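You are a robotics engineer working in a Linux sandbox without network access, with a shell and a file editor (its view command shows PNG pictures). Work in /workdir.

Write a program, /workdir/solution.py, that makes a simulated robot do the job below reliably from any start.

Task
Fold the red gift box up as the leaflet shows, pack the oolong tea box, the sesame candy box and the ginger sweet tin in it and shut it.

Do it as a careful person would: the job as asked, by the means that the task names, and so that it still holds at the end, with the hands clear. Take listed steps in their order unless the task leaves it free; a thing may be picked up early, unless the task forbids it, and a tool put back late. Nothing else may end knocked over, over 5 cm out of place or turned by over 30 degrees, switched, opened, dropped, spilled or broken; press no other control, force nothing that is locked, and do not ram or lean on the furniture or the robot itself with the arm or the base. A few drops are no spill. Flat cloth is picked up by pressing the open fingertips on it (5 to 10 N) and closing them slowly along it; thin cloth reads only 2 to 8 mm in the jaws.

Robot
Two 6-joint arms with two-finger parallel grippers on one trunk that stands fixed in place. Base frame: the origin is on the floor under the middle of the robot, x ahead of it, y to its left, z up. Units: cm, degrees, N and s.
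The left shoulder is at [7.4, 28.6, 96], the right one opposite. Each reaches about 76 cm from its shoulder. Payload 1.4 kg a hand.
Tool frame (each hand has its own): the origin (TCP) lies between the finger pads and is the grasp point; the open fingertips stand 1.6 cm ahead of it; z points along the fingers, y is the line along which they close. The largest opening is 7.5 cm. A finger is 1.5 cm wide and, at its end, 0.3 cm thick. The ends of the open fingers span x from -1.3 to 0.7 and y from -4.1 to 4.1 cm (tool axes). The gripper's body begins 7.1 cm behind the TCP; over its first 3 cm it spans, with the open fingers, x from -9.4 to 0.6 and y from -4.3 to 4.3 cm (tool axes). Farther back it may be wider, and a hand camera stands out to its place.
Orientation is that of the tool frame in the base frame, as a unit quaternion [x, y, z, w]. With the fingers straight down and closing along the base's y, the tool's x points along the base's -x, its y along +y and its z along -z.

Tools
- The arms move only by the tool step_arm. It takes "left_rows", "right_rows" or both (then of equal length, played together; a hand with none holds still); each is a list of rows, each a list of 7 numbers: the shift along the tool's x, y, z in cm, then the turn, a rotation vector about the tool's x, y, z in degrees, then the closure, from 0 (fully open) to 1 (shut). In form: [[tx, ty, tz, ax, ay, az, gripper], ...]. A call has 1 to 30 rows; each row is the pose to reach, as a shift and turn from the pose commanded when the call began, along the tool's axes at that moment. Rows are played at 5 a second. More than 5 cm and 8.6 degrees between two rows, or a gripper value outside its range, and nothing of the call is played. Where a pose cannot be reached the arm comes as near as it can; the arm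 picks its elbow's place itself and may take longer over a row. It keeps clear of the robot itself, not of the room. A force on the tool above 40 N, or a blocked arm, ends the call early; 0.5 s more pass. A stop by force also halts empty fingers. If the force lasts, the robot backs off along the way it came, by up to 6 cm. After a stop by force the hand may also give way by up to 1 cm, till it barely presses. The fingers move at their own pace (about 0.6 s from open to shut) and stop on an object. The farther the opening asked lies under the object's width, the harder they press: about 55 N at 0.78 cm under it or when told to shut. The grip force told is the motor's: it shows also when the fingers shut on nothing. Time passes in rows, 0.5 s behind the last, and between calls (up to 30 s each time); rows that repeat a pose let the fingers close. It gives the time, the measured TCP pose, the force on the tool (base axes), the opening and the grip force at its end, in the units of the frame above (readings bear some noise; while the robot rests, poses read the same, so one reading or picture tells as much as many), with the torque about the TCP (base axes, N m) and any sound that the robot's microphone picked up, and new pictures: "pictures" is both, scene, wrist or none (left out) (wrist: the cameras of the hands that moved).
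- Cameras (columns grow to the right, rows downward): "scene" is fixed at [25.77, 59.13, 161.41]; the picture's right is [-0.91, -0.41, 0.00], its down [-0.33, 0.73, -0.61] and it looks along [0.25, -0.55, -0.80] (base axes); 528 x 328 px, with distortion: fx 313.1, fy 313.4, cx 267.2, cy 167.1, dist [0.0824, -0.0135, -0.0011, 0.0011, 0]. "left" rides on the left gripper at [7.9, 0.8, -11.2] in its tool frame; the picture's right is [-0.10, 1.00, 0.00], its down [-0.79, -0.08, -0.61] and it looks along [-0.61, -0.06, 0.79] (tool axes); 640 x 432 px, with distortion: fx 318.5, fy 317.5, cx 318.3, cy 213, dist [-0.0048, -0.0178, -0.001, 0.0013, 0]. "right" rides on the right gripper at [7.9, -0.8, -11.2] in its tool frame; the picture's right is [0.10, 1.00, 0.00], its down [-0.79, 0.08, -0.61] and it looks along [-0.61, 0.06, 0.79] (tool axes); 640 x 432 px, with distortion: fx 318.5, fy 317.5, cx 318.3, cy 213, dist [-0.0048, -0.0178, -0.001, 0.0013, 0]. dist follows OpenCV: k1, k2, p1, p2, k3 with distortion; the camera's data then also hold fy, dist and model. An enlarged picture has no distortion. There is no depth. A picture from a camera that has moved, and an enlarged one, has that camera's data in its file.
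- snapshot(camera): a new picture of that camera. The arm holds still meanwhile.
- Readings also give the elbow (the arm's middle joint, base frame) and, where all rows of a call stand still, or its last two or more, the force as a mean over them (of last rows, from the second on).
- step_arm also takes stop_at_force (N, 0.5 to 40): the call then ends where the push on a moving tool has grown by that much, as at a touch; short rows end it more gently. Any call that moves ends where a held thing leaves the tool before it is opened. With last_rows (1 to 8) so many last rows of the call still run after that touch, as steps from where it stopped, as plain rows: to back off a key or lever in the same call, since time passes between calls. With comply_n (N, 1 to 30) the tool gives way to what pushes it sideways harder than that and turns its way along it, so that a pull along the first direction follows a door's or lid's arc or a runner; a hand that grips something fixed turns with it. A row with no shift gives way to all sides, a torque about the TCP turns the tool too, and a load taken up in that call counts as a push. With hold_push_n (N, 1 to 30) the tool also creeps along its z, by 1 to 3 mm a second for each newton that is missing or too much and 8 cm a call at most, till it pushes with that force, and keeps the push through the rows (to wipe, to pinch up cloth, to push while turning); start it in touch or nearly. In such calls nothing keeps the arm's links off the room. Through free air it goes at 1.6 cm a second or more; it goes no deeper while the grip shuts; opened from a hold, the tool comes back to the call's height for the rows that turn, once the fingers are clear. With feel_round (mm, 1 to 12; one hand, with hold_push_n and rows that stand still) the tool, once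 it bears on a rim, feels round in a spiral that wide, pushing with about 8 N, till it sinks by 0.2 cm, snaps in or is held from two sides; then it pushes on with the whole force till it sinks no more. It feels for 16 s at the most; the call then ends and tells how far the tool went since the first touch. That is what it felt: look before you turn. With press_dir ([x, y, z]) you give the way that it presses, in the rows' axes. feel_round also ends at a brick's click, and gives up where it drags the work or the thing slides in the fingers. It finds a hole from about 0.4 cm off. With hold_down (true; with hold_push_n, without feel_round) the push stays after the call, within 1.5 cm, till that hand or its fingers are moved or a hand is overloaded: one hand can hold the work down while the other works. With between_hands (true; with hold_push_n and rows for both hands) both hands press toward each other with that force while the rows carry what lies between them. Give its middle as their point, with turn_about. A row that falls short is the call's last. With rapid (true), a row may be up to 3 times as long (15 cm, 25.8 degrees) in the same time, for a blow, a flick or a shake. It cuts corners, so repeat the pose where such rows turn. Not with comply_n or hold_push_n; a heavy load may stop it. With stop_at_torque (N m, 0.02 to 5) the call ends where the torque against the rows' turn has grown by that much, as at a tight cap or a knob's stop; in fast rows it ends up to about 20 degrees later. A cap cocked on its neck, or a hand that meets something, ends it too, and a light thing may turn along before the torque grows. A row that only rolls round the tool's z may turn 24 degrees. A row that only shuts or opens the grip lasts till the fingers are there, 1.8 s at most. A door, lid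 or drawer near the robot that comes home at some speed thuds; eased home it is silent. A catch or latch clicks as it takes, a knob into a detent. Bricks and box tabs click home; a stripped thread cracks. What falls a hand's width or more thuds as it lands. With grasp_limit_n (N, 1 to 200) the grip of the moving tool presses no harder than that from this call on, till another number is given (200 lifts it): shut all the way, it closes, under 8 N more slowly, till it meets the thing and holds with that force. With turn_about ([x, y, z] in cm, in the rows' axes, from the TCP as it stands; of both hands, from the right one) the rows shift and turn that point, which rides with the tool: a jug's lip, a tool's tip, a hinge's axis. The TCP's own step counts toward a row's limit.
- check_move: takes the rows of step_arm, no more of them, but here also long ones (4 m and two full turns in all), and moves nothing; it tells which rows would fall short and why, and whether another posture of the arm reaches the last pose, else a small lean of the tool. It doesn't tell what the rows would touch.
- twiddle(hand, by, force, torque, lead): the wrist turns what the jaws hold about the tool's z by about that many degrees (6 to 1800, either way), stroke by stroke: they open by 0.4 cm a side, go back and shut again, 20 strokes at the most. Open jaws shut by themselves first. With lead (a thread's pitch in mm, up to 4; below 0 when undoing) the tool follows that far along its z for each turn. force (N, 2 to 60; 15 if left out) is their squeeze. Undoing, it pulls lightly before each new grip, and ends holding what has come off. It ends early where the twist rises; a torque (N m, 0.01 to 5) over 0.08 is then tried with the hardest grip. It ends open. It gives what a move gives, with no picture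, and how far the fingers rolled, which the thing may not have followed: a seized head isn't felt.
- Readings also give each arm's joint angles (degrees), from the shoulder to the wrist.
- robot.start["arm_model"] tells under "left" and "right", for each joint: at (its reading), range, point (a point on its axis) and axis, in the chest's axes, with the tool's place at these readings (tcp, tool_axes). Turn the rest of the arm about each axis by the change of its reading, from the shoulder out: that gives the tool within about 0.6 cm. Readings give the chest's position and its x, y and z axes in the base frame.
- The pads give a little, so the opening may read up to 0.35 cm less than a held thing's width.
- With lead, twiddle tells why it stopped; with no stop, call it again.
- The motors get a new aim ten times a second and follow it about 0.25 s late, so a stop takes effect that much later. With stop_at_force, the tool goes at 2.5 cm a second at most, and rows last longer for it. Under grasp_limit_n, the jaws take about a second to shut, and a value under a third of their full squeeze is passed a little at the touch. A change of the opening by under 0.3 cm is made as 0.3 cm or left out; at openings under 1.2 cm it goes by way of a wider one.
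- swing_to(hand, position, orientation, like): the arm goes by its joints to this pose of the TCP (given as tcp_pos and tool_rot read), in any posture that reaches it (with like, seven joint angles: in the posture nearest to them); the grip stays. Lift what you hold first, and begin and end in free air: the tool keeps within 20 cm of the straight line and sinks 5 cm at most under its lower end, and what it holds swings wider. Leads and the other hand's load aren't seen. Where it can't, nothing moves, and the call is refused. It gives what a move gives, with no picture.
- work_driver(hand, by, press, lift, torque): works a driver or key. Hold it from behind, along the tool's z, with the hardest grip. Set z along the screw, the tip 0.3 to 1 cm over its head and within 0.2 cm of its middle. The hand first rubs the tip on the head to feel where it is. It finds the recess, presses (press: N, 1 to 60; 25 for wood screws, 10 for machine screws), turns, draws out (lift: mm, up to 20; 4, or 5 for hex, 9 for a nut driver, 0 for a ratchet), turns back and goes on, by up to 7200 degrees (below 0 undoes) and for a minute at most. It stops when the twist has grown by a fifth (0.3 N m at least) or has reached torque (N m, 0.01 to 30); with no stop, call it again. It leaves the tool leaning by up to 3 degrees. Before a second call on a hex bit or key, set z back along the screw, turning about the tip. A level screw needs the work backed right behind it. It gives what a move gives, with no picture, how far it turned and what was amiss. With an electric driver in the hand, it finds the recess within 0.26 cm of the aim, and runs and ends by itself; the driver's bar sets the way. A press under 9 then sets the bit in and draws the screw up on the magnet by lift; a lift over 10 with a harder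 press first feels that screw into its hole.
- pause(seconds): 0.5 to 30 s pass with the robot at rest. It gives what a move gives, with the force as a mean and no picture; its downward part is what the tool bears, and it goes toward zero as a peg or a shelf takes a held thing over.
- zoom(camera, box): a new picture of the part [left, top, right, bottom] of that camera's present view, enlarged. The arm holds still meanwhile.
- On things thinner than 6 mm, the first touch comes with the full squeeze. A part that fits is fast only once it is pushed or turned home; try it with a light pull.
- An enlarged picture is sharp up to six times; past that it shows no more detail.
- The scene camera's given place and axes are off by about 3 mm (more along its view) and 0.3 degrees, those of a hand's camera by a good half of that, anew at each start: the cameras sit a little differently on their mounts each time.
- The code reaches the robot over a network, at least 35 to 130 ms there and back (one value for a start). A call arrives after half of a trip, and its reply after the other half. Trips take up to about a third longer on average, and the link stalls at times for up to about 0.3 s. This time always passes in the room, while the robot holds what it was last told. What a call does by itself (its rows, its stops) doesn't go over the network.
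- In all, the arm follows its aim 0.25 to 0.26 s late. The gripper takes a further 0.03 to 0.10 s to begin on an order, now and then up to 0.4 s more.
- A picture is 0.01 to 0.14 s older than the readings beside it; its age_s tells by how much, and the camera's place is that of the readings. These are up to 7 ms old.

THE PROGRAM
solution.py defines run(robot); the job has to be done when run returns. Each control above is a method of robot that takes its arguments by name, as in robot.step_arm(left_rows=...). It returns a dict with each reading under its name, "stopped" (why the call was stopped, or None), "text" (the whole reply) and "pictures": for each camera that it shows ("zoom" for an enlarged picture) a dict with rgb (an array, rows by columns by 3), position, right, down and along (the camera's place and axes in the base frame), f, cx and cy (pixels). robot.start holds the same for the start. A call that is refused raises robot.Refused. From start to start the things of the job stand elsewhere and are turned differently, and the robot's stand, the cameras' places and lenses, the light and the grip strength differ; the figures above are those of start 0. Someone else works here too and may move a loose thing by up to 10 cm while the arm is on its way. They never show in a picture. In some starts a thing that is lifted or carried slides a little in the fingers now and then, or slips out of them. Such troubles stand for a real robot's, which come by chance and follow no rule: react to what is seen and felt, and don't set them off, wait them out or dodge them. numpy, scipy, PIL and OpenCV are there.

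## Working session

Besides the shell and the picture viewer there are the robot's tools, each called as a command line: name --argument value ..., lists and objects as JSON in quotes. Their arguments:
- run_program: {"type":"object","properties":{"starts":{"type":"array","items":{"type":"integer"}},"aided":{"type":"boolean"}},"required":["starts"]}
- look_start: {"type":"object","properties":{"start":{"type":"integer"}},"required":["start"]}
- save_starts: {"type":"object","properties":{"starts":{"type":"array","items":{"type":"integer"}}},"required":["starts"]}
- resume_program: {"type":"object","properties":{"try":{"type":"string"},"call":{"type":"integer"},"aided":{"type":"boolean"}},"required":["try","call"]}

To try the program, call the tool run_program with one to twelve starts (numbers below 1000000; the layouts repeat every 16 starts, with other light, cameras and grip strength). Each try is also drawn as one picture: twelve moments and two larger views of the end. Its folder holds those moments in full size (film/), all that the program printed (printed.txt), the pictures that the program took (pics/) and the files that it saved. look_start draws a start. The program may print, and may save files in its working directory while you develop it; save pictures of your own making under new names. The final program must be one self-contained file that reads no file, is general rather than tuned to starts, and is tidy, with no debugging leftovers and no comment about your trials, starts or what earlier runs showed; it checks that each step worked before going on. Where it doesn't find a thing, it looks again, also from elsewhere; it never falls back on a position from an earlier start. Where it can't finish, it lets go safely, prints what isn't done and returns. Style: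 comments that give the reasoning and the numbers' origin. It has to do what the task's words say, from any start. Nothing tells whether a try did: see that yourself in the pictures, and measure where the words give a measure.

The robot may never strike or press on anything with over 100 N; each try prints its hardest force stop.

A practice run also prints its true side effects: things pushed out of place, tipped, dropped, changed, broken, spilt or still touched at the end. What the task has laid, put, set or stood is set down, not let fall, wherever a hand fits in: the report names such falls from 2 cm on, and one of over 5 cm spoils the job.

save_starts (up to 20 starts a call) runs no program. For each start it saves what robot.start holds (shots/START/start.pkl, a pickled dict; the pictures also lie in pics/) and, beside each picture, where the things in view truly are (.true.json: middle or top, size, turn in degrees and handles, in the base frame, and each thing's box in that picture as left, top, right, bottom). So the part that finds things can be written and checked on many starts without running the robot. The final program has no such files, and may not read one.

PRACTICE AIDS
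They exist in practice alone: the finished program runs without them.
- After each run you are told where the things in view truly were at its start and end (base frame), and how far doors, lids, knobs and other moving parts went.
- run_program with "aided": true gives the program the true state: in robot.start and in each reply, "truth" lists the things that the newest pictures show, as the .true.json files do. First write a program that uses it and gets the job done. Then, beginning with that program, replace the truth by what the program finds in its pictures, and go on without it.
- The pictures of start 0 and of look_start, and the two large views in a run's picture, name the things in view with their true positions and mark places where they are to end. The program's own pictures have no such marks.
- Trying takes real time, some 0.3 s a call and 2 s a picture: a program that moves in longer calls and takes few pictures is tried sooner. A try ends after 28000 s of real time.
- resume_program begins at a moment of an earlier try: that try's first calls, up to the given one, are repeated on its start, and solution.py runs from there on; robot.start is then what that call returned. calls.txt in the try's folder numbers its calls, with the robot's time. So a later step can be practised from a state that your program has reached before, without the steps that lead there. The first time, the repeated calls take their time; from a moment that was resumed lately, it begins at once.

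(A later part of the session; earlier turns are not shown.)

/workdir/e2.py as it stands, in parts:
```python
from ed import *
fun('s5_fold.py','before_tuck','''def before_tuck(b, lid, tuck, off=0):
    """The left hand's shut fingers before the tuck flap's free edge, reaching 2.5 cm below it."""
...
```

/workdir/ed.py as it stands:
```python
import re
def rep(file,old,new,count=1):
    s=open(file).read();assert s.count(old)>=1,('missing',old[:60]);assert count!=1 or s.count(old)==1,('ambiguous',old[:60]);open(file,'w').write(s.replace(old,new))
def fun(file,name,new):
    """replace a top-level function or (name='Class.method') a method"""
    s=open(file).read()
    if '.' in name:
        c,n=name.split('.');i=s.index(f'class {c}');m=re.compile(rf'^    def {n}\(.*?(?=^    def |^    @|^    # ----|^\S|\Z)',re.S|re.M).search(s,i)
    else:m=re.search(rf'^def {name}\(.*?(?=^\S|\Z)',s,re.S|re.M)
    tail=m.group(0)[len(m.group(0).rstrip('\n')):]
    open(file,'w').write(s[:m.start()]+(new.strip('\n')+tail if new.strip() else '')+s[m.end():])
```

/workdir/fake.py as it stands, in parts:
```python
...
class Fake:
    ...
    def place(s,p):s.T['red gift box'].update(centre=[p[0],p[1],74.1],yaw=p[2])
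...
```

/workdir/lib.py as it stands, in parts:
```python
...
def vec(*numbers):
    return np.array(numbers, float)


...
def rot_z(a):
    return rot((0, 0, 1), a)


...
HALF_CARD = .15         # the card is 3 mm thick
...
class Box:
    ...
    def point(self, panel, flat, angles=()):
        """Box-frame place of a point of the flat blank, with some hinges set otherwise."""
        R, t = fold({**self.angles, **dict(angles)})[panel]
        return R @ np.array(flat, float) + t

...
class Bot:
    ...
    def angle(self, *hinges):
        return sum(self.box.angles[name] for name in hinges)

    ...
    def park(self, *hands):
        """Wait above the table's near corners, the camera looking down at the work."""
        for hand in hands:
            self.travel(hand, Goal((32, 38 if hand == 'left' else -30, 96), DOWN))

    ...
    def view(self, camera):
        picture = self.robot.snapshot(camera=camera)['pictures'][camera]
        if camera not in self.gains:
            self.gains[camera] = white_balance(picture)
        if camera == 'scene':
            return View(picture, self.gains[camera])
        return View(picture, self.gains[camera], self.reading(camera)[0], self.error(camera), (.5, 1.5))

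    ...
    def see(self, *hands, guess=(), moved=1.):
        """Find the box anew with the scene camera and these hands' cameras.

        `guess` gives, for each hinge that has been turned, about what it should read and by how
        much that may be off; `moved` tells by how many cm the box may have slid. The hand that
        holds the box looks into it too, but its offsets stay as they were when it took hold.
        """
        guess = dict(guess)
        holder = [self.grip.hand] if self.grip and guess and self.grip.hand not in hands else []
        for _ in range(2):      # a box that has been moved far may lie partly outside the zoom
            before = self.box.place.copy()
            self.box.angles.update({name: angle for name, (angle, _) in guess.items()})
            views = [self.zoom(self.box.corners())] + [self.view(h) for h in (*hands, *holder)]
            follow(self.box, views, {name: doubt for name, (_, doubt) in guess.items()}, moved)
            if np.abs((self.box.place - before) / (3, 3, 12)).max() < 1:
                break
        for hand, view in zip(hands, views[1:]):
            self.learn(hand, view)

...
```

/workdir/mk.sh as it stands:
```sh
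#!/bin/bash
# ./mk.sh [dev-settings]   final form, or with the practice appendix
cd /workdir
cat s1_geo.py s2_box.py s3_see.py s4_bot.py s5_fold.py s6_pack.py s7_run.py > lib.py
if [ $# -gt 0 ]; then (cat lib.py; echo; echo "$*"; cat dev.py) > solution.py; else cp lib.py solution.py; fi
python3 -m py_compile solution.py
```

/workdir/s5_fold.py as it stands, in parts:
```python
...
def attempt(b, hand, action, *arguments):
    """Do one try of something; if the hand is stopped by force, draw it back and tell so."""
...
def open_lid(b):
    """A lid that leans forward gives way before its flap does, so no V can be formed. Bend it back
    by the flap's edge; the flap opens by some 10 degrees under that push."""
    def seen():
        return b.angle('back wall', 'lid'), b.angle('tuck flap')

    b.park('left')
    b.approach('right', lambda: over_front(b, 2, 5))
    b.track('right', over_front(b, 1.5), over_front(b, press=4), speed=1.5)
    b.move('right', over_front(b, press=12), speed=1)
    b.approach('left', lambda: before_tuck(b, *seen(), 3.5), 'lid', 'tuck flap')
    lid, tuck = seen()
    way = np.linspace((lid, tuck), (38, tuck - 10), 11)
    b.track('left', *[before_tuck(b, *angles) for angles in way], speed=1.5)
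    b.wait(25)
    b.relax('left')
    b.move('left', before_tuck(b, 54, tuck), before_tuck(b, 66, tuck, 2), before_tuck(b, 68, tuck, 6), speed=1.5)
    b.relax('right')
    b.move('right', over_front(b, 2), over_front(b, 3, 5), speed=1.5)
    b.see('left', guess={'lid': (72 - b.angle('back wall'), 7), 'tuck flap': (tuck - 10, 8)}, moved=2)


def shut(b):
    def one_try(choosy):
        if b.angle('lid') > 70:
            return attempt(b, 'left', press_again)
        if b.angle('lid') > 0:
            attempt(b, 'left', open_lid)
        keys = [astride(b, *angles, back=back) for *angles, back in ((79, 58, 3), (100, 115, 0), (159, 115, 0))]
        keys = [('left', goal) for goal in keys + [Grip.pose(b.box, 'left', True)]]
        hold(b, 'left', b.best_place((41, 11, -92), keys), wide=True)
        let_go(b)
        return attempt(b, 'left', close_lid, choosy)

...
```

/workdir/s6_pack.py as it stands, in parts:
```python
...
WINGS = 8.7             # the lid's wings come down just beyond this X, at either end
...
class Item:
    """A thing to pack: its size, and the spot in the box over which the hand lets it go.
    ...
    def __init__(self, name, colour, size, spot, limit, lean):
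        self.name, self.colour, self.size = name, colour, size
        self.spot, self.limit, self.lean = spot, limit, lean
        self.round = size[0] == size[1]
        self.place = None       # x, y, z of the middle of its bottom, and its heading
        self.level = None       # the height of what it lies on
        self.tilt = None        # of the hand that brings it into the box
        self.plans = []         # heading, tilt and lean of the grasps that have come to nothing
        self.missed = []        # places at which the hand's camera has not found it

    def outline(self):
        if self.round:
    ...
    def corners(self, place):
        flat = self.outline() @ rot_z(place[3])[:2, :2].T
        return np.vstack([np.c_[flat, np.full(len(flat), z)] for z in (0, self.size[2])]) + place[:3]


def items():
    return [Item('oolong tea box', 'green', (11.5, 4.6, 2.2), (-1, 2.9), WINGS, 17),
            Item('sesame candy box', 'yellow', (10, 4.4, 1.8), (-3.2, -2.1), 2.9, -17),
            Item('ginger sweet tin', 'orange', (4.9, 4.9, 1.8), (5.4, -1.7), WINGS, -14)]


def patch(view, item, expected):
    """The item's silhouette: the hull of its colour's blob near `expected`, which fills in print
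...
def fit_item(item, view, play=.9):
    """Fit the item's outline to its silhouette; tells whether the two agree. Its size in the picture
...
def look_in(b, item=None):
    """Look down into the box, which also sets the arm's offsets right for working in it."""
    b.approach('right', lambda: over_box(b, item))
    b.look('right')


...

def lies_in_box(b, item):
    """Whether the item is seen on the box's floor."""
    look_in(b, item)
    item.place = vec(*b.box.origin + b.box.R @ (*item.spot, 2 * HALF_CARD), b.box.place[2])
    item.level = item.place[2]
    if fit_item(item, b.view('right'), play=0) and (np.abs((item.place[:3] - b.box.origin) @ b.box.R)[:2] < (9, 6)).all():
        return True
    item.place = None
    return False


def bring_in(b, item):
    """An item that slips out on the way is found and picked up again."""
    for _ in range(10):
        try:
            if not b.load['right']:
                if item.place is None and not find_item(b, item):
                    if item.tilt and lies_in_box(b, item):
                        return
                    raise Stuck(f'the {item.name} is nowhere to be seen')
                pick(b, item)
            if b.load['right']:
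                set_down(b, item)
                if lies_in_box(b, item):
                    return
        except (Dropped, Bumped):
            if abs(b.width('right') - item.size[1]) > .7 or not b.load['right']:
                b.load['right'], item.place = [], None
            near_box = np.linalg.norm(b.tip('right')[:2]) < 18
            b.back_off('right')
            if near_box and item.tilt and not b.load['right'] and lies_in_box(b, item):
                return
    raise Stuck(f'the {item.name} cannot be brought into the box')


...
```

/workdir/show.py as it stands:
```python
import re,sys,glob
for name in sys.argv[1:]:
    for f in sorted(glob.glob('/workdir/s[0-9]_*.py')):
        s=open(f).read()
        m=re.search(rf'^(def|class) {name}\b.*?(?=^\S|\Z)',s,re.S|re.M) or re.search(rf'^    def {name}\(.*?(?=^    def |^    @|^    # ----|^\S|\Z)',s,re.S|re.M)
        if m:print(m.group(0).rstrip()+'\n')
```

```bash
cd /workdir && cat > e3.py <<'E'
from ed import *
rep('s5_fold.py','''        if b.angle('lid') > 0:
            attempt(b, 'left', open_lid)
''','''        for _ in range(2):
            if b.angle('lid') > 0:
                open_lid(b)
''')
rep('s5_fold.py','''(tuck - 10, 8)}, moved=2)
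''','''(tuck - 10, 8)}, moved=2)
    b.park('right')
''')
rep('s6_pack.py','''        self.missed = []        # places at which the hand's camera has not found it
''','''        self.missed = []        # places at which the hand's camera has not found it
        self.double = None      # an item that can be mistaken for this one
''')
rep('s6_pack.py','''        return np.vstack([np.c_[flat, np.full(len(flat), z)] for z in (0, self.size[2])]) + place[:3]
''','''        return np.vstack([np.c_[flat, np.full(len(flat), z)] for z in (0, self.size[2])]) + place[:3]

    def covers(self, point):
        if self.place is None:
            return False
        return (np.abs((point[:3] - self.place[:3]) @ rot_z(self.place[3]))[:2] * 2 < self.size[:2]).all()
''')
fun('s6_pack.py','items','''def items():
    tea = Item('oolong tea box', 'green', (11.5, 4.6, 2.2), (-1, 2.9), WINGS, 17)
    candy = Item('sesame candy box', 'yellow', (10, 4.4, 1.8), (-3.2, -2.1), 2.9, -17)
    tin = Item('ginger sweet tin', 'orange', (4.9, 4.9, 1.8), (5.4, -1.7), WINGS, -14)
    tin.double = candy      # in the red box's shade, yellow turns orange
    return [tea, candy, tin]
''')
fun('s6_pack.py','lies_in_box','''def lies_in_box(b, item, nowhere_else=False):
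    """Whether the item is seen in the box. A sighting on top of its double only counts when it
    has been looked for everywhere else."""
    look_in(b, item)
    item.place = vec(*b.box.origin + b.box.R @ (*item.spot, 2 * HALF_CARD), b.box.place[2])
    item.level = item.place[2]
    if fit_item(item, b.view('right'), play=0):
        inside = (np.abs((item.place[:3] - b.box.origin) @ b.box.R)[:2] < (9, 6)).all()
        if inside and (nowhere_else or not (item.double and item.double.covers(item.place))):
            return True
    item.place = None
    return False
''')
rep('s6_pack.py','''                    if item.tilt and lies_in_box(b, item):
                        return
                    raise''','''                    if item.tilt and lies_in_box(b, item, nowhere_else=True):
                        return
                    raise''')
E
python3 e3.py; grep -n "lies_in_box\|def d_\|^def \|^[a-z_]*=" dev.py | head -50; grep -h "item lies_in_box.*ginger" runs/089*/log.txt runs/091*/log.txt | sed 's/  */ /g' | cut -c1-150
```

```text
7:def log(*a):print('%4d %6.1f'%(CLOCK[1],CLOCK[0]),*a,file=LOG,flush=True)
8:def short(k):return k.replace('left ','L').replace('right ','R').replace(' wall','').replace(' ','')
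9:def where(skip=('<genexpr>','go','move','track','play','see','look','approach','travel','<lambda>','measure','park','call','back_off','wait','where','<listcomp>','<dictcomp>')):
27:def true_box(b):
29:def meta(v):return dict({k:x for k,x in v.picture.items() if k!='rgb'},hash=int(v.picture['rgb'].sum(dtype=np.int64)),shape=v.picture['rgb'].shape,pivot=v.pivot,prior=v.prior,doubt=v.doubt,gains=v.gains)
30:_vi=View.__init__
31:def d_vi(s,picture,gains,*a,**k):_vi(s,picture,gains,*a,**k);s.gains=gains
33:_follow=follow;BOT=[None]
35:def follow(box,views,hinges,moved):
39:def d_follow(box,views,hinges,moved):
66:_fb=find_blank
67:def find_blank(b):
72:_fi=fit_item
73:def fit_item(item,view,**k):
77:_learn=Bot.learn
78:def d_learn(b,hand,view):
82:_go=Bot.go
83:def d_go(b,goals,**kw):
90:def probe(b,hands):
97:_bp=Bot.best_place
98:def d_bp(b,*a):p=_bp(b,*a);log('place',where(),p);return p
100:_co=carry_out;STEP=[0]
101:def carry_out(b,step,*a):
111:_init=Bot.__init__;MODEL=[None];T0=time.time()
112:def d_init(b,robot):
133:_run=run
134:def run(robot):
 756 1200.2 item lies_in_box:2574 ginger True [ 37.6 7.4 74.3 -119.3] moved [-0.9 0.1 0. 0. ] ([37.3, 7.4, 75.2], 156.0, 0)
 771 1226.0 item lies_in_box:2574 ginger True [ 37.4 7.6 74.3 -121.8] moved [-0.2 0.6 0. 0. ] ([36.9, 7.7, 75.2], -26.0, 0)
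 748 1210.7 item lies_in_box:2574 ginger True [ 36.4 9.5 74.3 -119.7] moved [0.1 0.5 0. 0. ] ([36.5, 8.8, 75.2], 162.0, 0)
 846 1294.1 item lies_in_box:2574 ginger True [ 36.5 8.6 74.3 -120.3] moved [-0.1 0.8 0. 0. ] ([35.9, 8.6, 75.2], 161.0, 0)
 784 1197.3 item lies_in_box:2574 ginger True [ 35.7 8.8 74.3 -121.9] moved [-0.6 0.9 0. 0. ] ([35.0, 8.7, 75.2], 132.0, 0)
 742 1147.0 item lies_in_box:2574 ginger True [ 36.3 8.3 74.3 -120.6] moved [-0.4 0.7 0. 0. ] ([35.7, 8.0, 75.2], 138.0, 0)
 846 1310.8 item lies_in_box:2574 ginger True [ 35.2 8.5 74.3 -121.6] moved [-0.4 0.1 0. 0. ] ([35.3, 7.6, 75.2], 3.0, 0)
 885 1389.4 item lies_in_box:2574 ginger True [ 36.5 8.9 74.3 -120.4] moved [-0.2 1. 0. 0. ] ([36.3, 8.5, 75.2], 176.0, 0)
 813 1294.9 item lies_in_box:2574 ginger True [ 38.8 6.8 74.3 -107.3] moved [-0.6 0.4 0. 0. ] ([38.7, 6.3, 75.2], 146.0, 0)
 986 1403.7 item lies_in_box:2574 ginger True [ 36.5 8.5 74.3 -120.5] moved [-0.4 0.7 0. 0. ] ([35.8, 7.9, 75.2], 3.0, 0)
 978 1449.8 item lies_in_box:2574 ginger True [ 36.2 8.6 74.3 -120.6] moved [-0.3 0.4 0. 0. ] ([36.2, 7.5, 75.2], 5.0, 0)
 795 1273.9 item lies_in_box:2574 ginger True [ 36.5 8.8 74.3 -120.3] moved [-0.5 0.8 0. 0. ] ([36.7, 8.0, 75.2], 118.0, 0)
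 897 1256.0 item lies_in_box:2621 ginger True [ 36.5 8.8 74.3 -121.3] moved [-0.2 0.7 0. 0. ] ([36.5, 8.6, 75.2], 46.0, 0)
 700 1081.1 item lies_in_box:2621 ginger True [ 36.5 8.3 74.3 -122.2] moved [-0.5 0.1 0. 0. ] ([35.1, 7.7, 75.2], 159.0, 0)
 870 1340.4 item lies_in_box:2621 ginger True [ 37. 8.6 74.3 -121.2] moved [-0.6 0.7 0. 0. ] ([36.2, 8.8, 75.2], 156.0, 0)
 921 1380.7 item lies_in_box:2621 ginger True [ 36.9 8.4 74.3 -120.6] moved [-0.1 0.8 0. 0. ] ([35.8, 8.2, 75.2], -80.0, 0)
 741 1186.6 item lies_in_box:2621 ginger True [ 36.4 8.5 74.3 -120.8] moved [-0.2 0.7 0. 0. ] ([36.6, 7.3, 75.2], 130.0, 0)
 766 1217.0 item lies_in_box:2621 ginger True [ 37.3 14.4 74.3 -121.9] moved [1. 6. 0. 0.] ([31.8, -14.1, 76.9], 25.0, 90)
 785 1199.6 item lies_in_box:2621 ginger True [ 36.6 9.3 74.3 -121.8] moved [-0.1 1.1 0. 0. ] ([37.1, 8.8, 75.2], -26.0, 0)
 816 1243.6 item lies_in_box:2621 ginger True [ 36.3 8.2 74.3 -120.9] moved [-0.2 0.5 0. 0. ] ([36.1, 8.1, 75.2], -177.0, 0)
 786 1254.7 item lies_in_box:2621 ginger True [ 40.7 5.5 74.3 -118.7] moved [-0.6 0.8 0. 0. ] ([40.7, 5.5, 75.2], -16.0, 0)
```

```bash
cd /workdir && ./mk.sh && wc -l solution.py && timeout 550 python3 dry.py 0 5 2>&1 | tail -20; cp lib.py old/lib_094.py
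```

```text
2781 solution.py
0 calls 527 pics 145 t 1162 cpu 17 drags 1 [45. 13.  0.] [ 42.5  22.  -89. ] [ 42.8  12.  -89. ] [  41.   12. -122.] [ 42.5  12.  -91. ] [ 42.5  12.  -91. ] [ 41.  11. -92.] [(125, 20, -10, 20), (125, 25, 0, 25), (210, 15, 0, 15)]
    drag:1329lr trunk-0.2; __init__:1359l trunk-0.2; __init__:1360l trunk-0.2; carry:1393l trunk-0.1
5 calls 549 pics 153 t 1189 cpu 18 drags 3 [45. 13.  0.] [ 42.5  22.  -89. ] [ 42.8  12.  -89. ] [  41.   12. -122.] [ 42.5  12.  -91. ] [ 42.5  12.  -91. ] [ 41.  11. -92.] [(185, 20, 10, 20), (185, 25, 0, 25), (270, 15, 0, 15)]
    __init__:1359l trunk-0.2; __init__:1360l trunk-0.2; carry:1393l trunk-0.1
```

```bash
cd /workdir && cat mk.sh && python3 show.py open_lid shut slacken
```

```text
#!/bin/bash
# ./mk.sh [dev-settings]   final form, or with the practice appendix
cd /workdir
cat s1_geo.py s2_box.py s3_see.py s4_bot.py s5_fold.py s6_pack.py s7_run.py > lib.py
if [ $# -gt 0 ]; then (cat lib.py; echo; echo "$*"; cat dev.py) > solution.py; else cp lib.py solution.py; fi
python3 -m py_compile solution.py
def open_lid(b):
    """A lid that leans forward gives way before its flap does, so no V can be formed. Bend it back
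    by the flap's edge; the flap opens by some 10 degrees under that push."""
    def seen():
        return b.angle('back wall', 'lid'), b.angle('tuck flap')

    b.park('left')
    b.approach('right', lambda: over_front(b, 2, 5))
    b.track('right', over_front(b, 1.5), over_front(b, press=4), speed=1.5)
    b.move('right', over_front(b, press=12), speed=1)
    b.approach('left', lambda: before_tuck(b, *seen(), 3.5), 'lid', 'tuck flap')
    lid, tuck = seen()
    way = np.linspace((lid, tuck), (38, tuck - 10), 11)
    b.track('left', *[before_tuck(b, *angles) for angles in way], speed=1.5)
    b.wait(25)
    b.relax('left')
    b.move('left', before_tuck(b, 54, tuck), before_tuck(b, 66, tuck, 2), before_tuck(b, 68, tuck, 6), speed=1.5)
    b.relax('right')
    b.move('right', over_front(b, 2), over_front(b, 3, 5), speed=1.5)
    b.see('left', guess={'lid': (72 - b.angle('back wall'), 7), 'tuck flap': (tuck - 10, 8)}, moved=2)
    b.park('right')

def shut(b):
    def one_try(choosy):
        if b.angle('lid') > 70:
            return attempt(b, 'left', press_again)
        for _ in range(2):
            if b.angle('lid') > 0:
                open_lid(b)
        keys = [astride(b, *angles, back=back) for *angles, back in ((79, 58, 3), (100, 115, 0), (159, 115, 0))]
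        keys = [('left', goal) for goal in keys + [Grip.pose(b.box, 'left', True)]]
        hold(b, 'left', b.best_place((41, 11, -92), keys), wide=True)
        let_go(b)
        return attempt(b, 'left', close_lid, choosy)

    for tries in range(5):
        home = one_try(choosy=tries < 2)
        b.see('left', guess={'lid': (88, 30), 'tuck flap': (90, 20)}, moved=2)
        if home and b.angle('lid') > 70:        # it has not sprung up again
            b.box.angles.update({'lid': 90, 'tuck flap': 90})
            b.park('left')
            return
    raise Stuck('the lid does not stay shut')

def slacken(b, hand):
    """Hold the doubled wall loosely. Jaws that have met it under a limit may keep their force
    whatever limit follows; after a fresh grip with the full squeeze they take the new one."""
    heard = ''
    for _ in range(3):
        heard += b.move(hand, *[on_hem(b, hand, 9.9, 1.4, 2.9, 0, 3)] * 4, speed=.5, grasp_limit_n=2)
        if b.now[hand + '_gripper_force'] < SLACK:
            break
        for width, rows in ((1.3, 3), (0, 7)):
            heard += b.move(hand, *[on_hem(b, hand, 9.9, 1.4, 3.1, width)] * rows, grasp_limit_n=200)
    return heard
```

run_program --starts '[141,142,143,144,145,146,147,148,149,150,151,152]'

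```text
start 141: the program ran to its end; ended at 1506 s after 948 calls; force stops 0; side effects: none; picture: runs/094_start141/film.png
truly, at the start (base frame, cm): red gift box middle [48.8, 13.0, 74.1], turned -32.0 degrees; oolong tea box middle [35.1, -15.4, 75.5], turned -95.0 degrees; red gift box inside top [49.0, 13.3, 74.3], turned -32.0 degrees; sesame candy box middle [42.7, -16.0, 75.3], turned -95.0 degrees; ginger sweet tin middle [50.5, -16.6, 75.3], turned -95.0 degrees; red gift box left front ear middle [32.8, 11.6, 74.1], turned to -0.0 degrees (shut 90.0, open 0.0); red gift box left wall top middle [34.0, 22.2, 74.1], turned to 0.0 degrees (shut 90.0, open 0.0); red gift box left outer wall middle [37.1, 20.2, 74.1], turned to 0.0 degrees (shut 90.0, open 0.0); red gift box left inner wall middle [30.8, 24.1, 74.1], turned to 0.0 degrees (shut 90.0, open 0.0); red gift box front wall middle [43.7, 4.7, 74.1], turned to 0.0 degrees (shut 90.0, open 0.0); red gift box left back ear middle [43.0, 28.0, 74.1], turned to 0.0 degrees (shut 90.0, open 0.0); red gift box back wall middle [54.0, 21.3, 74.1], turned to -0.0 degrees (shut 90.0, open 0.0); red gift box left lid wing middle [49.1, 35.8, 74.1], turned to 0.0 degrees (shut 90.0, open 0.0); red gift box right front ear middle [54.6, -2.0, 74.1], turned to -0.0 degrees (shut 90.0, open 0.0); red gift box right outer wall middle [60.5, 5.7, 74.1], turned to 0.0 degrees (shut 90.0, open 0.0); red gift box lid middle [59.1, 29.5, 74.1], turned to 0.0 degrees (shut 90.0, open 0.0)
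truly, at the end (base frame, cm): red gift box middle [41.7, 10.5, 74.1], turned -93.0 degrees; red gift box left wall top middle [42.3, 20.5, 81.0], turned to 78.6 degrees (shut 90.0, open 0.0); red gift box left inner wall middle [42.3, 20.1, 77.7], turned to 100.7 degrees (shut 90.0, open 0.0); gift tray middle [42.6, -16.0, 74.7], turned -95.0 degrees; red gift box front wall middle [35.2, 10.9, 77.5], turned to 89.4 degrees (shut 90.0, open 0.0); red gift box lid middle [41.7, 10.5, 80.7], turned to 91.5 degrees (shut 90.0, open 0.0); red gift box tuck flap middle [35.6, 10.9, 77.4], turned to 88.1 degrees (shut 90.0, open 0.0); red gift box right wall top middle [41.1, 0.5, 81.0], turned to 89.7 degrees (shut 90.0, open 0.0); red gift box right front ear middle [37.5, 0.7, 77.5], turned to 89.6 degrees (shut 90.0, open 0.0); red gift box right outer wall middle [41.0, 0.2, 77.6], turned to 89.6 degrees (shut 90.0, open 0.0); red gift box right inner wall middle [41.1, 0.9, 77.6], turned to 89.7 degrees (shut 90.0, open 0.0); red gift box back wall middle [48.0, 10.1, 77.6], turned to 90.6 degrees (shut 90.0, open 0.0); red gift box right lid wing middle [41.2, 1.5, 78.2], turned to 92.8 degrees (shut 90.0, open 0.0)
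truly, parts that move: red gift box left front ear turns from 90 (shut) to 0 (open) degrees: -0 at the start, -22.8 to 158 on the way, 89.6 at the end; red gift box left wall top turns from 90 (shut) to 0 (open) degrees: 0 at the start, 0 to 80.4 on the way, 78.6 at the end; red gift box left outer wall turns from 90 (shut) to 0 (open) degrees: 0 at the start, 0 to 90.5 on the way, 89.7 at the end; red gift box left inner wall turns from 90 (shut) to 0 (open) degrees: 0 at the start, 0 to 133 on the way, 100.7 at the end; red gift box front wall turns from 90 (shut) to 0 (open) degrees: 0 at the start, 0 to 144.7 on the way, 89.4 at the end; red gift box left back ear turns from 90 (shut) to 0 (open) degrees: 0 at the start, -73.8 to 157.5 on the way, 89.6 at the end; red gift box back wall turns from 90 (shut) to 0 (open) degrees: -0 at the start, -0 to 160.8 on the way, 90.6 at the end; red gift box left lid wing turns from 90 (shut) to 0 (open) degrees: 0 at the start, 0 to 153 on the way, 91.6 at the end
The box is folded, packed and shut.

start 142: the program ran to its end; ended at 1421 s after 907 calls; force stops 0; side effects: none; picture: runs/094_start142/film.png
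truly, at the start (base frame, cm): red gift box middle [35.1, 17.5, 74.1], turned -98.0 degrees; oolong tea box middle [26.9, -28.1, 75.5], turned -78.0 degrees; red gift box inside top [35.5, 17.5, 74.3], turned -98.0 degrees; sesame candy box middle [34.4, -26.6, 75.3], turned -78.0 degrees; ginger sweet tin middle [42.0, -25.0, 75.3], turned -78.0 degrees; red gift box right outer wall middle [33.2, 3.9, 74.1], turned to 0.0 degrees (shut 90.0, open 0.0); red gift box right wall top middle [32.7, 0.2, 74.1], turned to 0.0 degrees (shut 90.0, open 0.0); red gift box right front ear middle [23.8, 6.1, 74.1], turned to -0.0 degrees (shut 90.0, open 0.0); red gift box right back ear middle [42.9, 3.5, 74.1], turned to 0.0 degrees (shut 90.0, open 0.0); red gift box right inner wall middle [32.2, -3.4, 74.1], turned to 0.0 degrees (shut 90.0, open 0.0); red gift box front wall middle [25.4, 18.9, 74.1], turned to 0.0 degrees (shut 90.0, open 0.0); red gift box back wall middle [44.8, 16.2, 74.1], turned to -0.0 degrees (shut 90.0, open 0.0); gift tray middle [34.4, -26.6, 74.7], turned -78.0 degrees; red gift box right lid wing middle [52.9, 3.2, 74.1], turned to 0.0 degrees (shut 90.0, open 0.0); red gift box lid middle [54.4, 14.9, 74.1], turned to -0.0 degrees (shut 90.0, open 0.0); red gift box left outer wall middle [37.0, 31.2, 74.1], turned to 0.0 degrees (shut 90.0, open 0.0)
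truly, at the end (base frame, cm): red gift box middle [40.5, 12.6, 74.1], turned -90.0 degrees; gift tray middle [34.5, -26.6, 74.7], turned -78.0 degrees; red gift box left wall top middle [40.5, 22.7, 81.0], turned to 81.9 degrees (shut 90.0, open 0.0); red gift box left front ear middle [37.0, 22.7, 77.5], turned to 89.6 degrees (shut 90.0, open 0.0); red gift box left outer wall middle [40.5, 23.0, 77.6], turned to 89.6 degrees (shut 90.0, open 0.0); red gift box left lid wing middle [40.6, 21.8, 78.2], turned to 90.1 degrees (shut 90.0, open 0.0); red gift box left inner wall middle [40.5, 22.3, 77.7], turned to 97.4 degrees (shut 90.0, open 0.0); red gift box lid middle [40.6, 12.6, 80.7], turned to 91.5 degrees (shut 90.0, open 0.0); red gift box front wall middle [34.1, 12.7, 77.5], turned to 89.4 degrees (shut 90.0, open 0.0); red gift box tuck flap middle [34.4, 12.7, 77.4], turned to 88.1 degrees (shut 90.0, open 0.0); red gift box back wall middle [46.8, 12.6, 77.6], turned to 90.6 degrees (shut 90.0, open 0.0); red gift box right wall top middle [40.5, 2.6, 81.0], turned to 81.9 degrees (shut 90.0, open 0.0); red gift box right front ear middle [36.9, 2.6, 77.5], turned to 89.6 degrees (shut 90.0, open 0.0); red gift box right outer wall middle [40.5, 2.3, 77.6], turned to 89.6 degrees (shut 90.0, open 0.0); red gift box right inner wall middle [40.5, 3.0, 77.7], turned to 97.5 degrees (shut 90.0, open 0.0); red gift box right lid wing middle [40.6, 3.5, 78.2], turned to 92.2 degrees (shut 90.0, open 0.0)
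truly, parts that move: red gift box right outer wall turns from 90 (shut) to 0 (open) degrees: 0 at the start, 0 to 90.5 on the way, 89.6 at the end; red gift box right wall top turns from 90 (shut) to 0 (open) degrees: 0 at the start, -0.1 to 83.7 on the way, 81.9 at the end; red gift box right front ear turns from 90 (shut) to 0 (open) degrees: -0 at the start, -22.1 to 153.9 on the way, 89.6 at the end; red gift box right back ear turns from 90 (shut) to 0 (open) degrees: 0 at the start, -68.9 to 154.1 on the way, 89.6 at the end; red gift box right inner wall turns from 90 (shut) to 0 (open) degrees: 0 at the start, 0 to 137.9 on the way, 97.5 at the end; red gift box front wall turns from 90 (shut) to 0 (open) degrees: 0 at the start, 0 to 144.4 on the way, 89.4 at the end; red gift box back wall turns from 90 (shut) to 0 (open) degrees: -0 at the start, -0 to 159.5 on the way, 90.6 at the end; red gift box right lid wing turns from 90 (shut) to 0 (open) degrees: 0 at the start, -1.6 to 154 on the way, 92.2 at the end
The box is folded, packed and shut.

start 143: the program ran to its end; ended at 1533 s after 983 calls; force stops 0; side effects: none; picture: runs/094_start143/film.png
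truly, at the start (base frame, cm): red gift box middle [48.7, 10.7, 74.1], turned 4.0 degrees; oolong tea box middle [50.7, -26.2, 75.5], turned 30.0 degrees; red gift box inside top [48.7, 11.1, 74.3], turned 4.0 degrees; sesame candy box middle [46.9, -19.7, 75.3], turned 30.0 degrees; ginger sweet tin middle [43.0, -12.9, 75.3], turned 30.0 degrees; red gift box left wall top middle [31.3, 9.5, 74.1], turned to 0.0 degrees (shut 90.0, open 0.0); red gift box left outer wall middle [35.0, 9.7, 74.1], turned to 0.0 degrees (shut 90.0, open 0.0); red gift box left inner wall middle [27.6, 9.2, 74.1], turned to 0.0 degrees (shut 90.0, open 0.0); red gift box left back ear middle [35.2, 19.4, 74.1], turned to 0.0 degrees (shut 90.0, open 0.0); red gift box left front ear middle [36.6, 0.2, 74.1], turned to -0.0 degrees (shut 90.0, open 0.0); red gift box back wall middle [48.0, 20.5, 74.1], turned to -0.0 degrees (shut 90.0, open 0.0); red gift box front wall middle [49.4, 1.0, 74.1], turned to 0.0 degrees (shut 90.0, open 0.0); red gift box left lid wing middle [35.6, 29.4, 74.1], turned to 0.0 degrees (shut 90.0, open 0.0); gift tray middle [46.9, -19.7, 74.7], turned 30.0 degrees; red gift box lid middle [47.3, 30.1, 74.1], turned to 0.0 degrees (shut 90.0, open 0.0); red gift box right outer wall middle [62.4, 11.7, 74.1], turned to 0.0 degrees (shut 90.0, open 0.0)
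truly, at the end (base frame, cm): red gift box middle [39.5, 10.8, 74.1], turned -92.0 degrees; red gift box left wall top middle [39.8, 20.8, 81.0], turned to 89.6 degrees (shut 90.0, open 0.0); red gift box left outer wall middle [39.8, 21.1, 77.6], turned to 89.6 degrees (shut 90.0, open 0.0); red gift box left lid wing middle [39.9, 19.9, 78.2], turned to 91.3 degrees (shut 90.0, open 0.0); gift tray middle [47.2, -19.6, 74.7], turned 31.0 degrees; red gift box lid middle [39.6, 10.8, 80.7], turned to 91.5 degrees (shut 90.0, open 0.0); red gift box front wall middle [33.1, 11.0, 77.5], turned to 89.4 degrees (shut 90.0, open 0.0); red gift box tuck flap middle [33.4, 11.0, 77.4], turned to 88.1 degrees (shut 90.0, open 0.0); red gift box right wall top middle [39.2, 0.8, 81.0], turned to 89.1 degrees (shut 90.0, open 0.0); red gift box back wall middle [45.9, 10.6, 77.6], turned to 90.6 degrees (shut 90.0, open 0.0); red gift box right outer wall middle [39.2, 0.5, 77.6], turned to 89.6 degrees (shut 90.0, open 0.0); red gift box right inner wall middle [39.2, 1.2, 77.6], turned to 90.3 degrees (shut 90.0, open 0.0); red gift box right lid wing middle [39.3, 1.7, 78.2], turned to 91.4 degrees (shut 90.0, open 0.0)
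truly, parts that move: red gift box left wall top turns from 90 (shut) to 0 (open) degrees: 0 at the start, 0 to 98.5 on the way, 89.6 at the end; red gift box left outer wall turns from 90 (shut) to 0 (open) degrees: 0 at the start, 0 to 90.4 on the way, 89.6 at the end; red gift box left inner wall turns from 90 (shut) to 0 (open) degrees: 0 at the start, 0 to 111 on the way, 89.7 at the end; red gift box left back ear turns from 90 (shut) to 0 (open) degrees: 0 at the start, -74 to 155.5 on the way, 89.6 at the end; red gift box left front ear turns from 90 (shut) to 0 (open) degrees: -0 at the start, -9.6 to 147.2 on the way, 89.6 at the end; red gift box back wall turns from 90 (shut) to 0 (open) degrees: -0 at the start, -0 to 161 on the way, 90.6 at the end; red gift box front wall turns from 90 (shut) to 0 (open) degrees: 0 at the start, 0 to 139.6 on the way, 89.4 at the end; red gift box left lid wing turns from 90 (shut) to 0 (open) degrees: 0 at the start, -0.1 to 152.7 on the way, 91.3 at the end
The box is folded, packed and shut.

start 144: the program ran to its end; ended at 1555 s after 915 calls; force stops 1, the hardest at 40 N; side effects: none; picture: runs/094_start144/film.png
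truly, at the start (base frame, cm): red gift box middle [48.0, 7.3, 74.1], turned -5.0 degrees; oolong tea box middle [54.4, -26.2, 75.5], turned 125.0 degrees; red gift box inside top [48.1, 7.7, 74.3], turned -5.0 degrees; sesame candy box middle [48.2, -30.6, 75.3], turned 125.0 degrees; ginger sweet tin middle [41.9, -35.1, 75.3], turned 125.0 degrees; red gift box left inner wall middle [27.0, 9.4, 74.1], turned to 0.0 degrees (shut 90.0, open 0.0); red gift box left wall top middle [30.6, 9.0, 74.1], turned to 0.0 degrees (shut 90.0, open 0.0); red gift box left outer wall middle [34.4, 8.7, 74.1], turned to 0.0 degrees (shut 90.0, open 0.0); red gift box left front ear middle [34.3, -1.1, 74.1], turned to -0.0 degrees (shut 90.0, open 0.0); red gift box left back ear middle [36.2, 18.2, 74.1], turned to 0.0 degrees (shut 90.0, open 0.0); red gift box front wall middle [47.1, -2.4, 74.1], turned to 0.0 degrees (shut 90.0, open 0.0); red gift box back wall middle [49.0, 17.1, 74.1], turned to -0.0 degrees (shut 90.0, open 0.0); red gift box left lid wing middle [38.2, 27.9, 74.1], turned to 0.0 degrees (shut 90.0, open 0.0); red gift box lid middle [49.9, 26.7, 74.1], turned to 0.0 degrees (shut 90.0, open 0.0); gift tray middle [48.2, -30.6, 74.7], turned 125.0 degrees; red gift box right front ear middle [59.9, -3.5, 74.1], turned to -0.0 degrees (shut 90.0, open 0.0)
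truly, at the end (base frame, cm): red gift box middle [41.3, 10.8, 74.1], turned -92.0 degrees; red gift box left wall top middle [41.6, 20.8, 81.0], turned to 86.6 degrees (shut 90.0, open 0.0); red gift box left outer wall middle [41.6, 21.1, 77.6], turned to 89.6 degrees (shut 90.0, open 0.0); gift tray middle [48.3, -30.5, 74.7], turned 125.0 degrees; red gift box left lid wing middle [41.7, 20.0, 78.2], turned to 89.1 degrees (shut 90.0, open 0.0); red gift box left inner wall middle [41.6, 20.4, 77.6], turned to 92.7 degrees (shut 90.0, open 0.0); red gift box lid middle [41.3, 10.8, 80.7], turned to 91.3 degrees (shut 90.0, open 0.0); red gift box front wall middle [34.8, 11.0, 77.5], turned to 89.4 degrees (shut 90.0, open 0.0); red gift box tuck flap middle [35.1, 11.0, 77.4], turned to 88.3 degrees (shut 90.0, open 0.0); red gift box right wall top middle [40.9, 0.8, 81.0], turned to 89.5 degrees (shut 90.0, open 0.0); red gift box back wall middle [47.6, 10.6, 77.6], turned to 90.8 degrees (shut 90.0, open 0.0); red gift box right outer wall middle [40.9, 0.4, 77.6], turned to 89.6 degrees (shut 90.0, open 0.0); red gift box right inner wall middle [40.9, 1.1, 77.6], turned to 89.9 degrees (shut 90.0, open 0.0); red gift box right lid wing middle [41.0, 1.6, 78.2], turned to 90.5 degrees (shut 90.0, open 0.0)
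truly, parts that move: red gift box left inner wall turns from 90 (shut) to 0 (open) degrees: 0 at the start, 0 to 110.7 on the way, 92.7 at the end; red gift box left wall top turns from 90 (shut) to 0 (open) degrees: 0 at the start, 0 to 98.9 on the way, 86.6 at the end; red gift box left outer wall turns from 90 (shut) to 0 (open) degrees: 0 at the start, 0 to 90.5 on the way, 89.6 at the end; red gift box left front ear turns from 90 (shut) to 0 (open) degrees: -0 at the start, -21.1 to 156.5 on the way, 89.6 at the end; red gift box left back ear turns from 90 (shut) to 0 (open) degrees: 0 at the start, -75.1 to 155.8 on the way, 89.6 at the end; red gift box front wall turns from 90 (shut) to 0 (open) degrees: 0 at the start, 0 to 144 on the way, 89.4 at the end; red gift box back wall turns from 90 (shut) to 0 (open) degrees: -0 at the start, -0 to 161.2 on the way, 90.8 at the end; red gift box left lid wing turns from 90 (shut) to 0 (open) degrees: 0 at the start, 0 to 149 on the way, 89.1 at the end
The box is folded, packed and shut.

start 145: the program ran to its end; ended at 1546 s after 1041 calls; force stops 1, the hardest at 40 N; side effects: none; picture: runs/094_start145/film.png
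truly, at the start (base frame, cm): red gift box middle [33.3, 17.7, 74.1], turned -101.0 degrees; oolong tea box middle [49.1, -23.4, 75.5], turned 18.0 degrees; red gift box inside top [33.7, 17.6, 74.3], turned -101.0 degrees; sesame candy box middle [46.8, -16.1, 75.3], turned 18.0 degrees; ginger sweet tin middle [44.4, -8.7, 75.3], turned 18.0 degrees; red gift box front wall middle [23.7, 19.6, 74.1], turned to 0.0 degrees (shut 90.0, open 0.0); red gift box right outer wall middle [30.6, 4.2, 74.1], turned to 0.0 degrees (shut 90.0, open 0.0); red gift box right front ear middle [21.3, 6.9, 74.1], turned to -0.0 degrees (shut 90.0, open 0.0); red gift box back wall middle [42.9, 15.8, 74.1], turned to -0.0 degrees (shut 90.0, open 0.0); red gift box right wall top middle [29.9, 0.5, 74.1], turned to 0.0 degrees (shut 90.0, open 0.0); red gift box right back ear middle [40.3, 3.2, 74.1], turned to 0.0 degrees (shut 90.0, open 0.0); red gift box left outer wall middle [35.9, 31.2, 74.1], turned to 0.0 degrees (shut 90.0, open 0.0); red gift box left front ear middle [26.3, 32.2, 74.1], turned to -0.0 degrees (shut 90.0, open 0.0); red gift box right inner wall middle [29.2, -3.1, 74.1], turned to 0.0 degrees (shut 90.0, open 0.0); red gift box left back ear middle [45.2, 28.4, 74.1], turned to 0.0 degrees (shut 90.0, open 0.0); red gift box left wall top middle [36.6, 34.8, 74.1], turned to 0.0 degrees (shut 90.0, open 0.0)
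truly, at the end (base frame, cm): red gift box middle [41.1, 12.8, 74.1], turned -90.0 degrees; red gift box left wall top middle [41.2, 22.8, 81.0], turned to 78.6 degrees (shut 90.0, open 0.0); red gift box left outer wall middle [41.2, 23.1, 77.6], turned to 89.7 degrees (shut 90.0, open 0.0); red gift box left inner wall middle [41.2, 22.4, 77.7], turned to 100.6 degrees (shut 90.0, open 0.0); red gift box left lid wing middle [41.3, 22.0, 78.2], turned to 90.5 degrees (shut 90.0, open 0.0); gift tray middle [47.1, -16.1, 74.7], turned 17.0 degrees; red gift box lid middle [41.2, 12.8, 80.7], turned to 91.5 degrees (shut 90.0, open 0.0); red gift box front wall middle [34.7, 12.8, 77.5], turned to 89.4 degrees (shut 90.0, open 0.0); red gift box tuck flap middle [35.0, 12.8, 77.4], turned to 88.1 degrees (shut 90.0, open 0.0); red gift box back wall middle [47.5, 12.8, 77.6], turned to 90.6 degrees (shut 90.0, open 0.0); red gift box right wall top middle [41.1, 2.8, 81.0], turned to 82.6 degrees (shut 90.0, open 0.0); red gift box right outer wall middle [41.1, 2.4, 77.6], turned to 89.6 degrees (shut 90.0, open 0.0); red gift box right inner wall middle [41.1, 3.1, 77.7], turned to 96.7 degrees (shut 90.0, open 0.0); red gift box right lid wing middle [41.2, 3.7, 78.2], turned to 91.9 degrees (shut 90.0, open 0.0)
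truly, parts that move: red gift box front wall turns from 90 (shut) to 0 (open) degrees: 0 at the start, 0 to 143.5 on the way, 89.4 at the end; red gift box right outer wall turns from 90 (shut) to 0 (open) degrees: 0 at the start, 0 to 90.5 on the way, 89.6 at the end; red gift box right front ear turns from 90 (shut) to 0 (open) degrees: -0 at the start, -19.6 to 163.8 on the way, 89.6 at the end; red gift box back wall turns from 90 (shut) to 0 (open) degrees: -0 at the start, -0 to 161.5 on the way, 90.6 at the end; red gift box right wall top turns from 90 (shut) to 0 (open) degrees: 0 at the start, -0.1 to 84.6 on the way, 82.6 at the end; red gift box right back ear turns from 90 (shut) to 0 (open) degrees: 0 at the start, -76 to 153.9 on the way, 89.6 at the end; red gift box left outer wall turns from 90 (shut) to 0 (open) degrees: 0 at the start, 0 to 90.5 on the way, 89.7 at the end; red gift box left front ear turns from 90 (shut) to 0 (open) degrees: -0 at the start, -19.6 to 146.8 on the way, 89.6 at the end
The box is folded, packed and shut.

start 146: the program ran to its end; ended at 1774 s after 1100 calls; force stops 2, the hardest at 42 N; side effects: gift tray was pushed out of place; picture: runs/094_start146/film.png
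truly, at the start (base frame, cm): red gift box middle [37.0, 13.0, 74.1], turned -45.0 degrees; oolong tea box middle [40.7, -19.0, 75.5], turned -164.0 degrees; red gift box inside top [37.3, 13.3, 74.3], turned -45.0 degrees; sesame candy box middle [42.8, -26.3, 75.3], turned -164.0 degrees; ginger sweet tin middle [44.9, -33.8, 75.3], turned -164.0 degrees; red gift box front wall middle [30.1, 6.2, 74.1], turned to 0.0 degrees (shut 90.0, open 0.0); gift tray middle [42.8, -26.3, 74.7], turned -164.0 degrees; red gift box left front ear middle [21.1, 15.4, 74.1], turned to -0.0 degrees (shut 90.0, open 0.0); red gift box left outer wall middle [27.4, 22.8, 74.1], turned to 0.0 degrees (shut 90.0, open 0.0); red gift box back wall middle [44.0, 19.9, 74.1], turned to -0.0 degrees (shut 90.0, open 0.0); red gift box left wall top middle [24.7, 25.5, 74.1], turned to 0.0 degrees (shut 90.0, open 0.0); red gift box right front ear middle [39.2, -2.9, 74.1], turned to -0.0 degrees (shut 90.0, open 0.0); red gift box right outer wall middle [46.7, 3.3, 74.1], turned to 0.0 degrees (shut 90.0, open 0.0); red gift box left back ear middle [34.8, 29.0, 74.1], turned to 0.0 degrees (shut 90.0, open 0.0); red gift box left inner wall middle [22.1, 28.1, 74.1], turned to 0.0 degrees (shut 90.0, open 0.0); red gift box right wall top middle [49.3, 0.6, 74.1], turned to 0.0 degrees (shut 90.0, open 0.0)
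truly, at the end (base frame, cm): red gift box middle [50.5, -18.6, 83.2], turned -86.0 degrees; red gift box inside top [50.4, -18.6, 82.8], turned -86.0 degrees; gift tray middle [47.1, -41.5, 74.7], turned -175.0 degrees; red gift box back wall middle [49.8, -18.6, 76.0], turned to 90.1 degrees (shut 90.0, open 0.0); red gift box front wall middle [56.8, -18.1, 86.7], turned to 90.5 degrees (shut 90.0, open 0.0); red gift box left inner wall middle [52.8, -8.7, 81.2], turned to 101.3 degrees (shut 90.0, open 0.0); red gift box left back ear middle [50.5, -8.5, 78.5], turned to 89.6 degrees (shut 90.0, open 0.0); red gift box left front ear middle [54.4, -8.2, 84.3], turned to 89.6 degrees (shut 90.0, open 0.0); red gift box left outer wall middle [52.6, -8.0, 81.3], turned to 89.7 degrees (shut 90.0, open 0.0); red gift box left wall top middle [55.5, -8.2, 79.4], turned to 78.0 degrees (shut 90.0, open 0.0); red gift box lid middle [58.9, -17.9, 74.1], turned to 33.3 degrees (shut 90.0, open 0.0); red gift box left lid wing middle [58.3, -8.7, 76.7], turned to 88.3 degrees (shut 90.0, open 0.0); red gift box tuck flap middle [67.9, -17.3, 75.4], turned to 23.6 degrees (shut 90.0, open 0.0)
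truly, parts that move: red gift box front wall turns from 90 (shut) to 0 (open) degrees: 0 at the start, 0 to 142.3 on the way, 90.5 at the end; red gift box left front ear turns from 90 (shut) to 0 (open) degrees: -0 at the start, -16.2 to 150.3 on the way, 89.6 at the end; red gift box left outer wall turns from 90 (shut) to 0 (open) degrees: 0 at the start, 0 to 90.5 on the way, 89.7 at the end; red gift box back wall turns from 90 (shut) to 0 (open) degrees: -0 at the start, -0 to 156.6 on the way, 90.1 at the end; red gift box left wall top turns from 90 (shut) to 0 (open) degrees: 0 at the start, 0 to 80.7 on the way, 78 at the end; red gift box right front ear turns from 90 (shut) to 0 (open) degrees: -0 at the start, -16.2 to 154.2 on the way, 89.6 at the end; red gift box right outer wall turns from 90 (shut) to 0 (open) degrees: 0 at the start, 0 to 90.5 on the way, 89.6 at the end; red gift box left back ear turns from 90 (shut) to 0 (open) degrees: 0 at the start, -59 to 158.6 on the way, 89.6 at the end
Giving up: the front wall slips out of the fingers. Not done: shut the lid.

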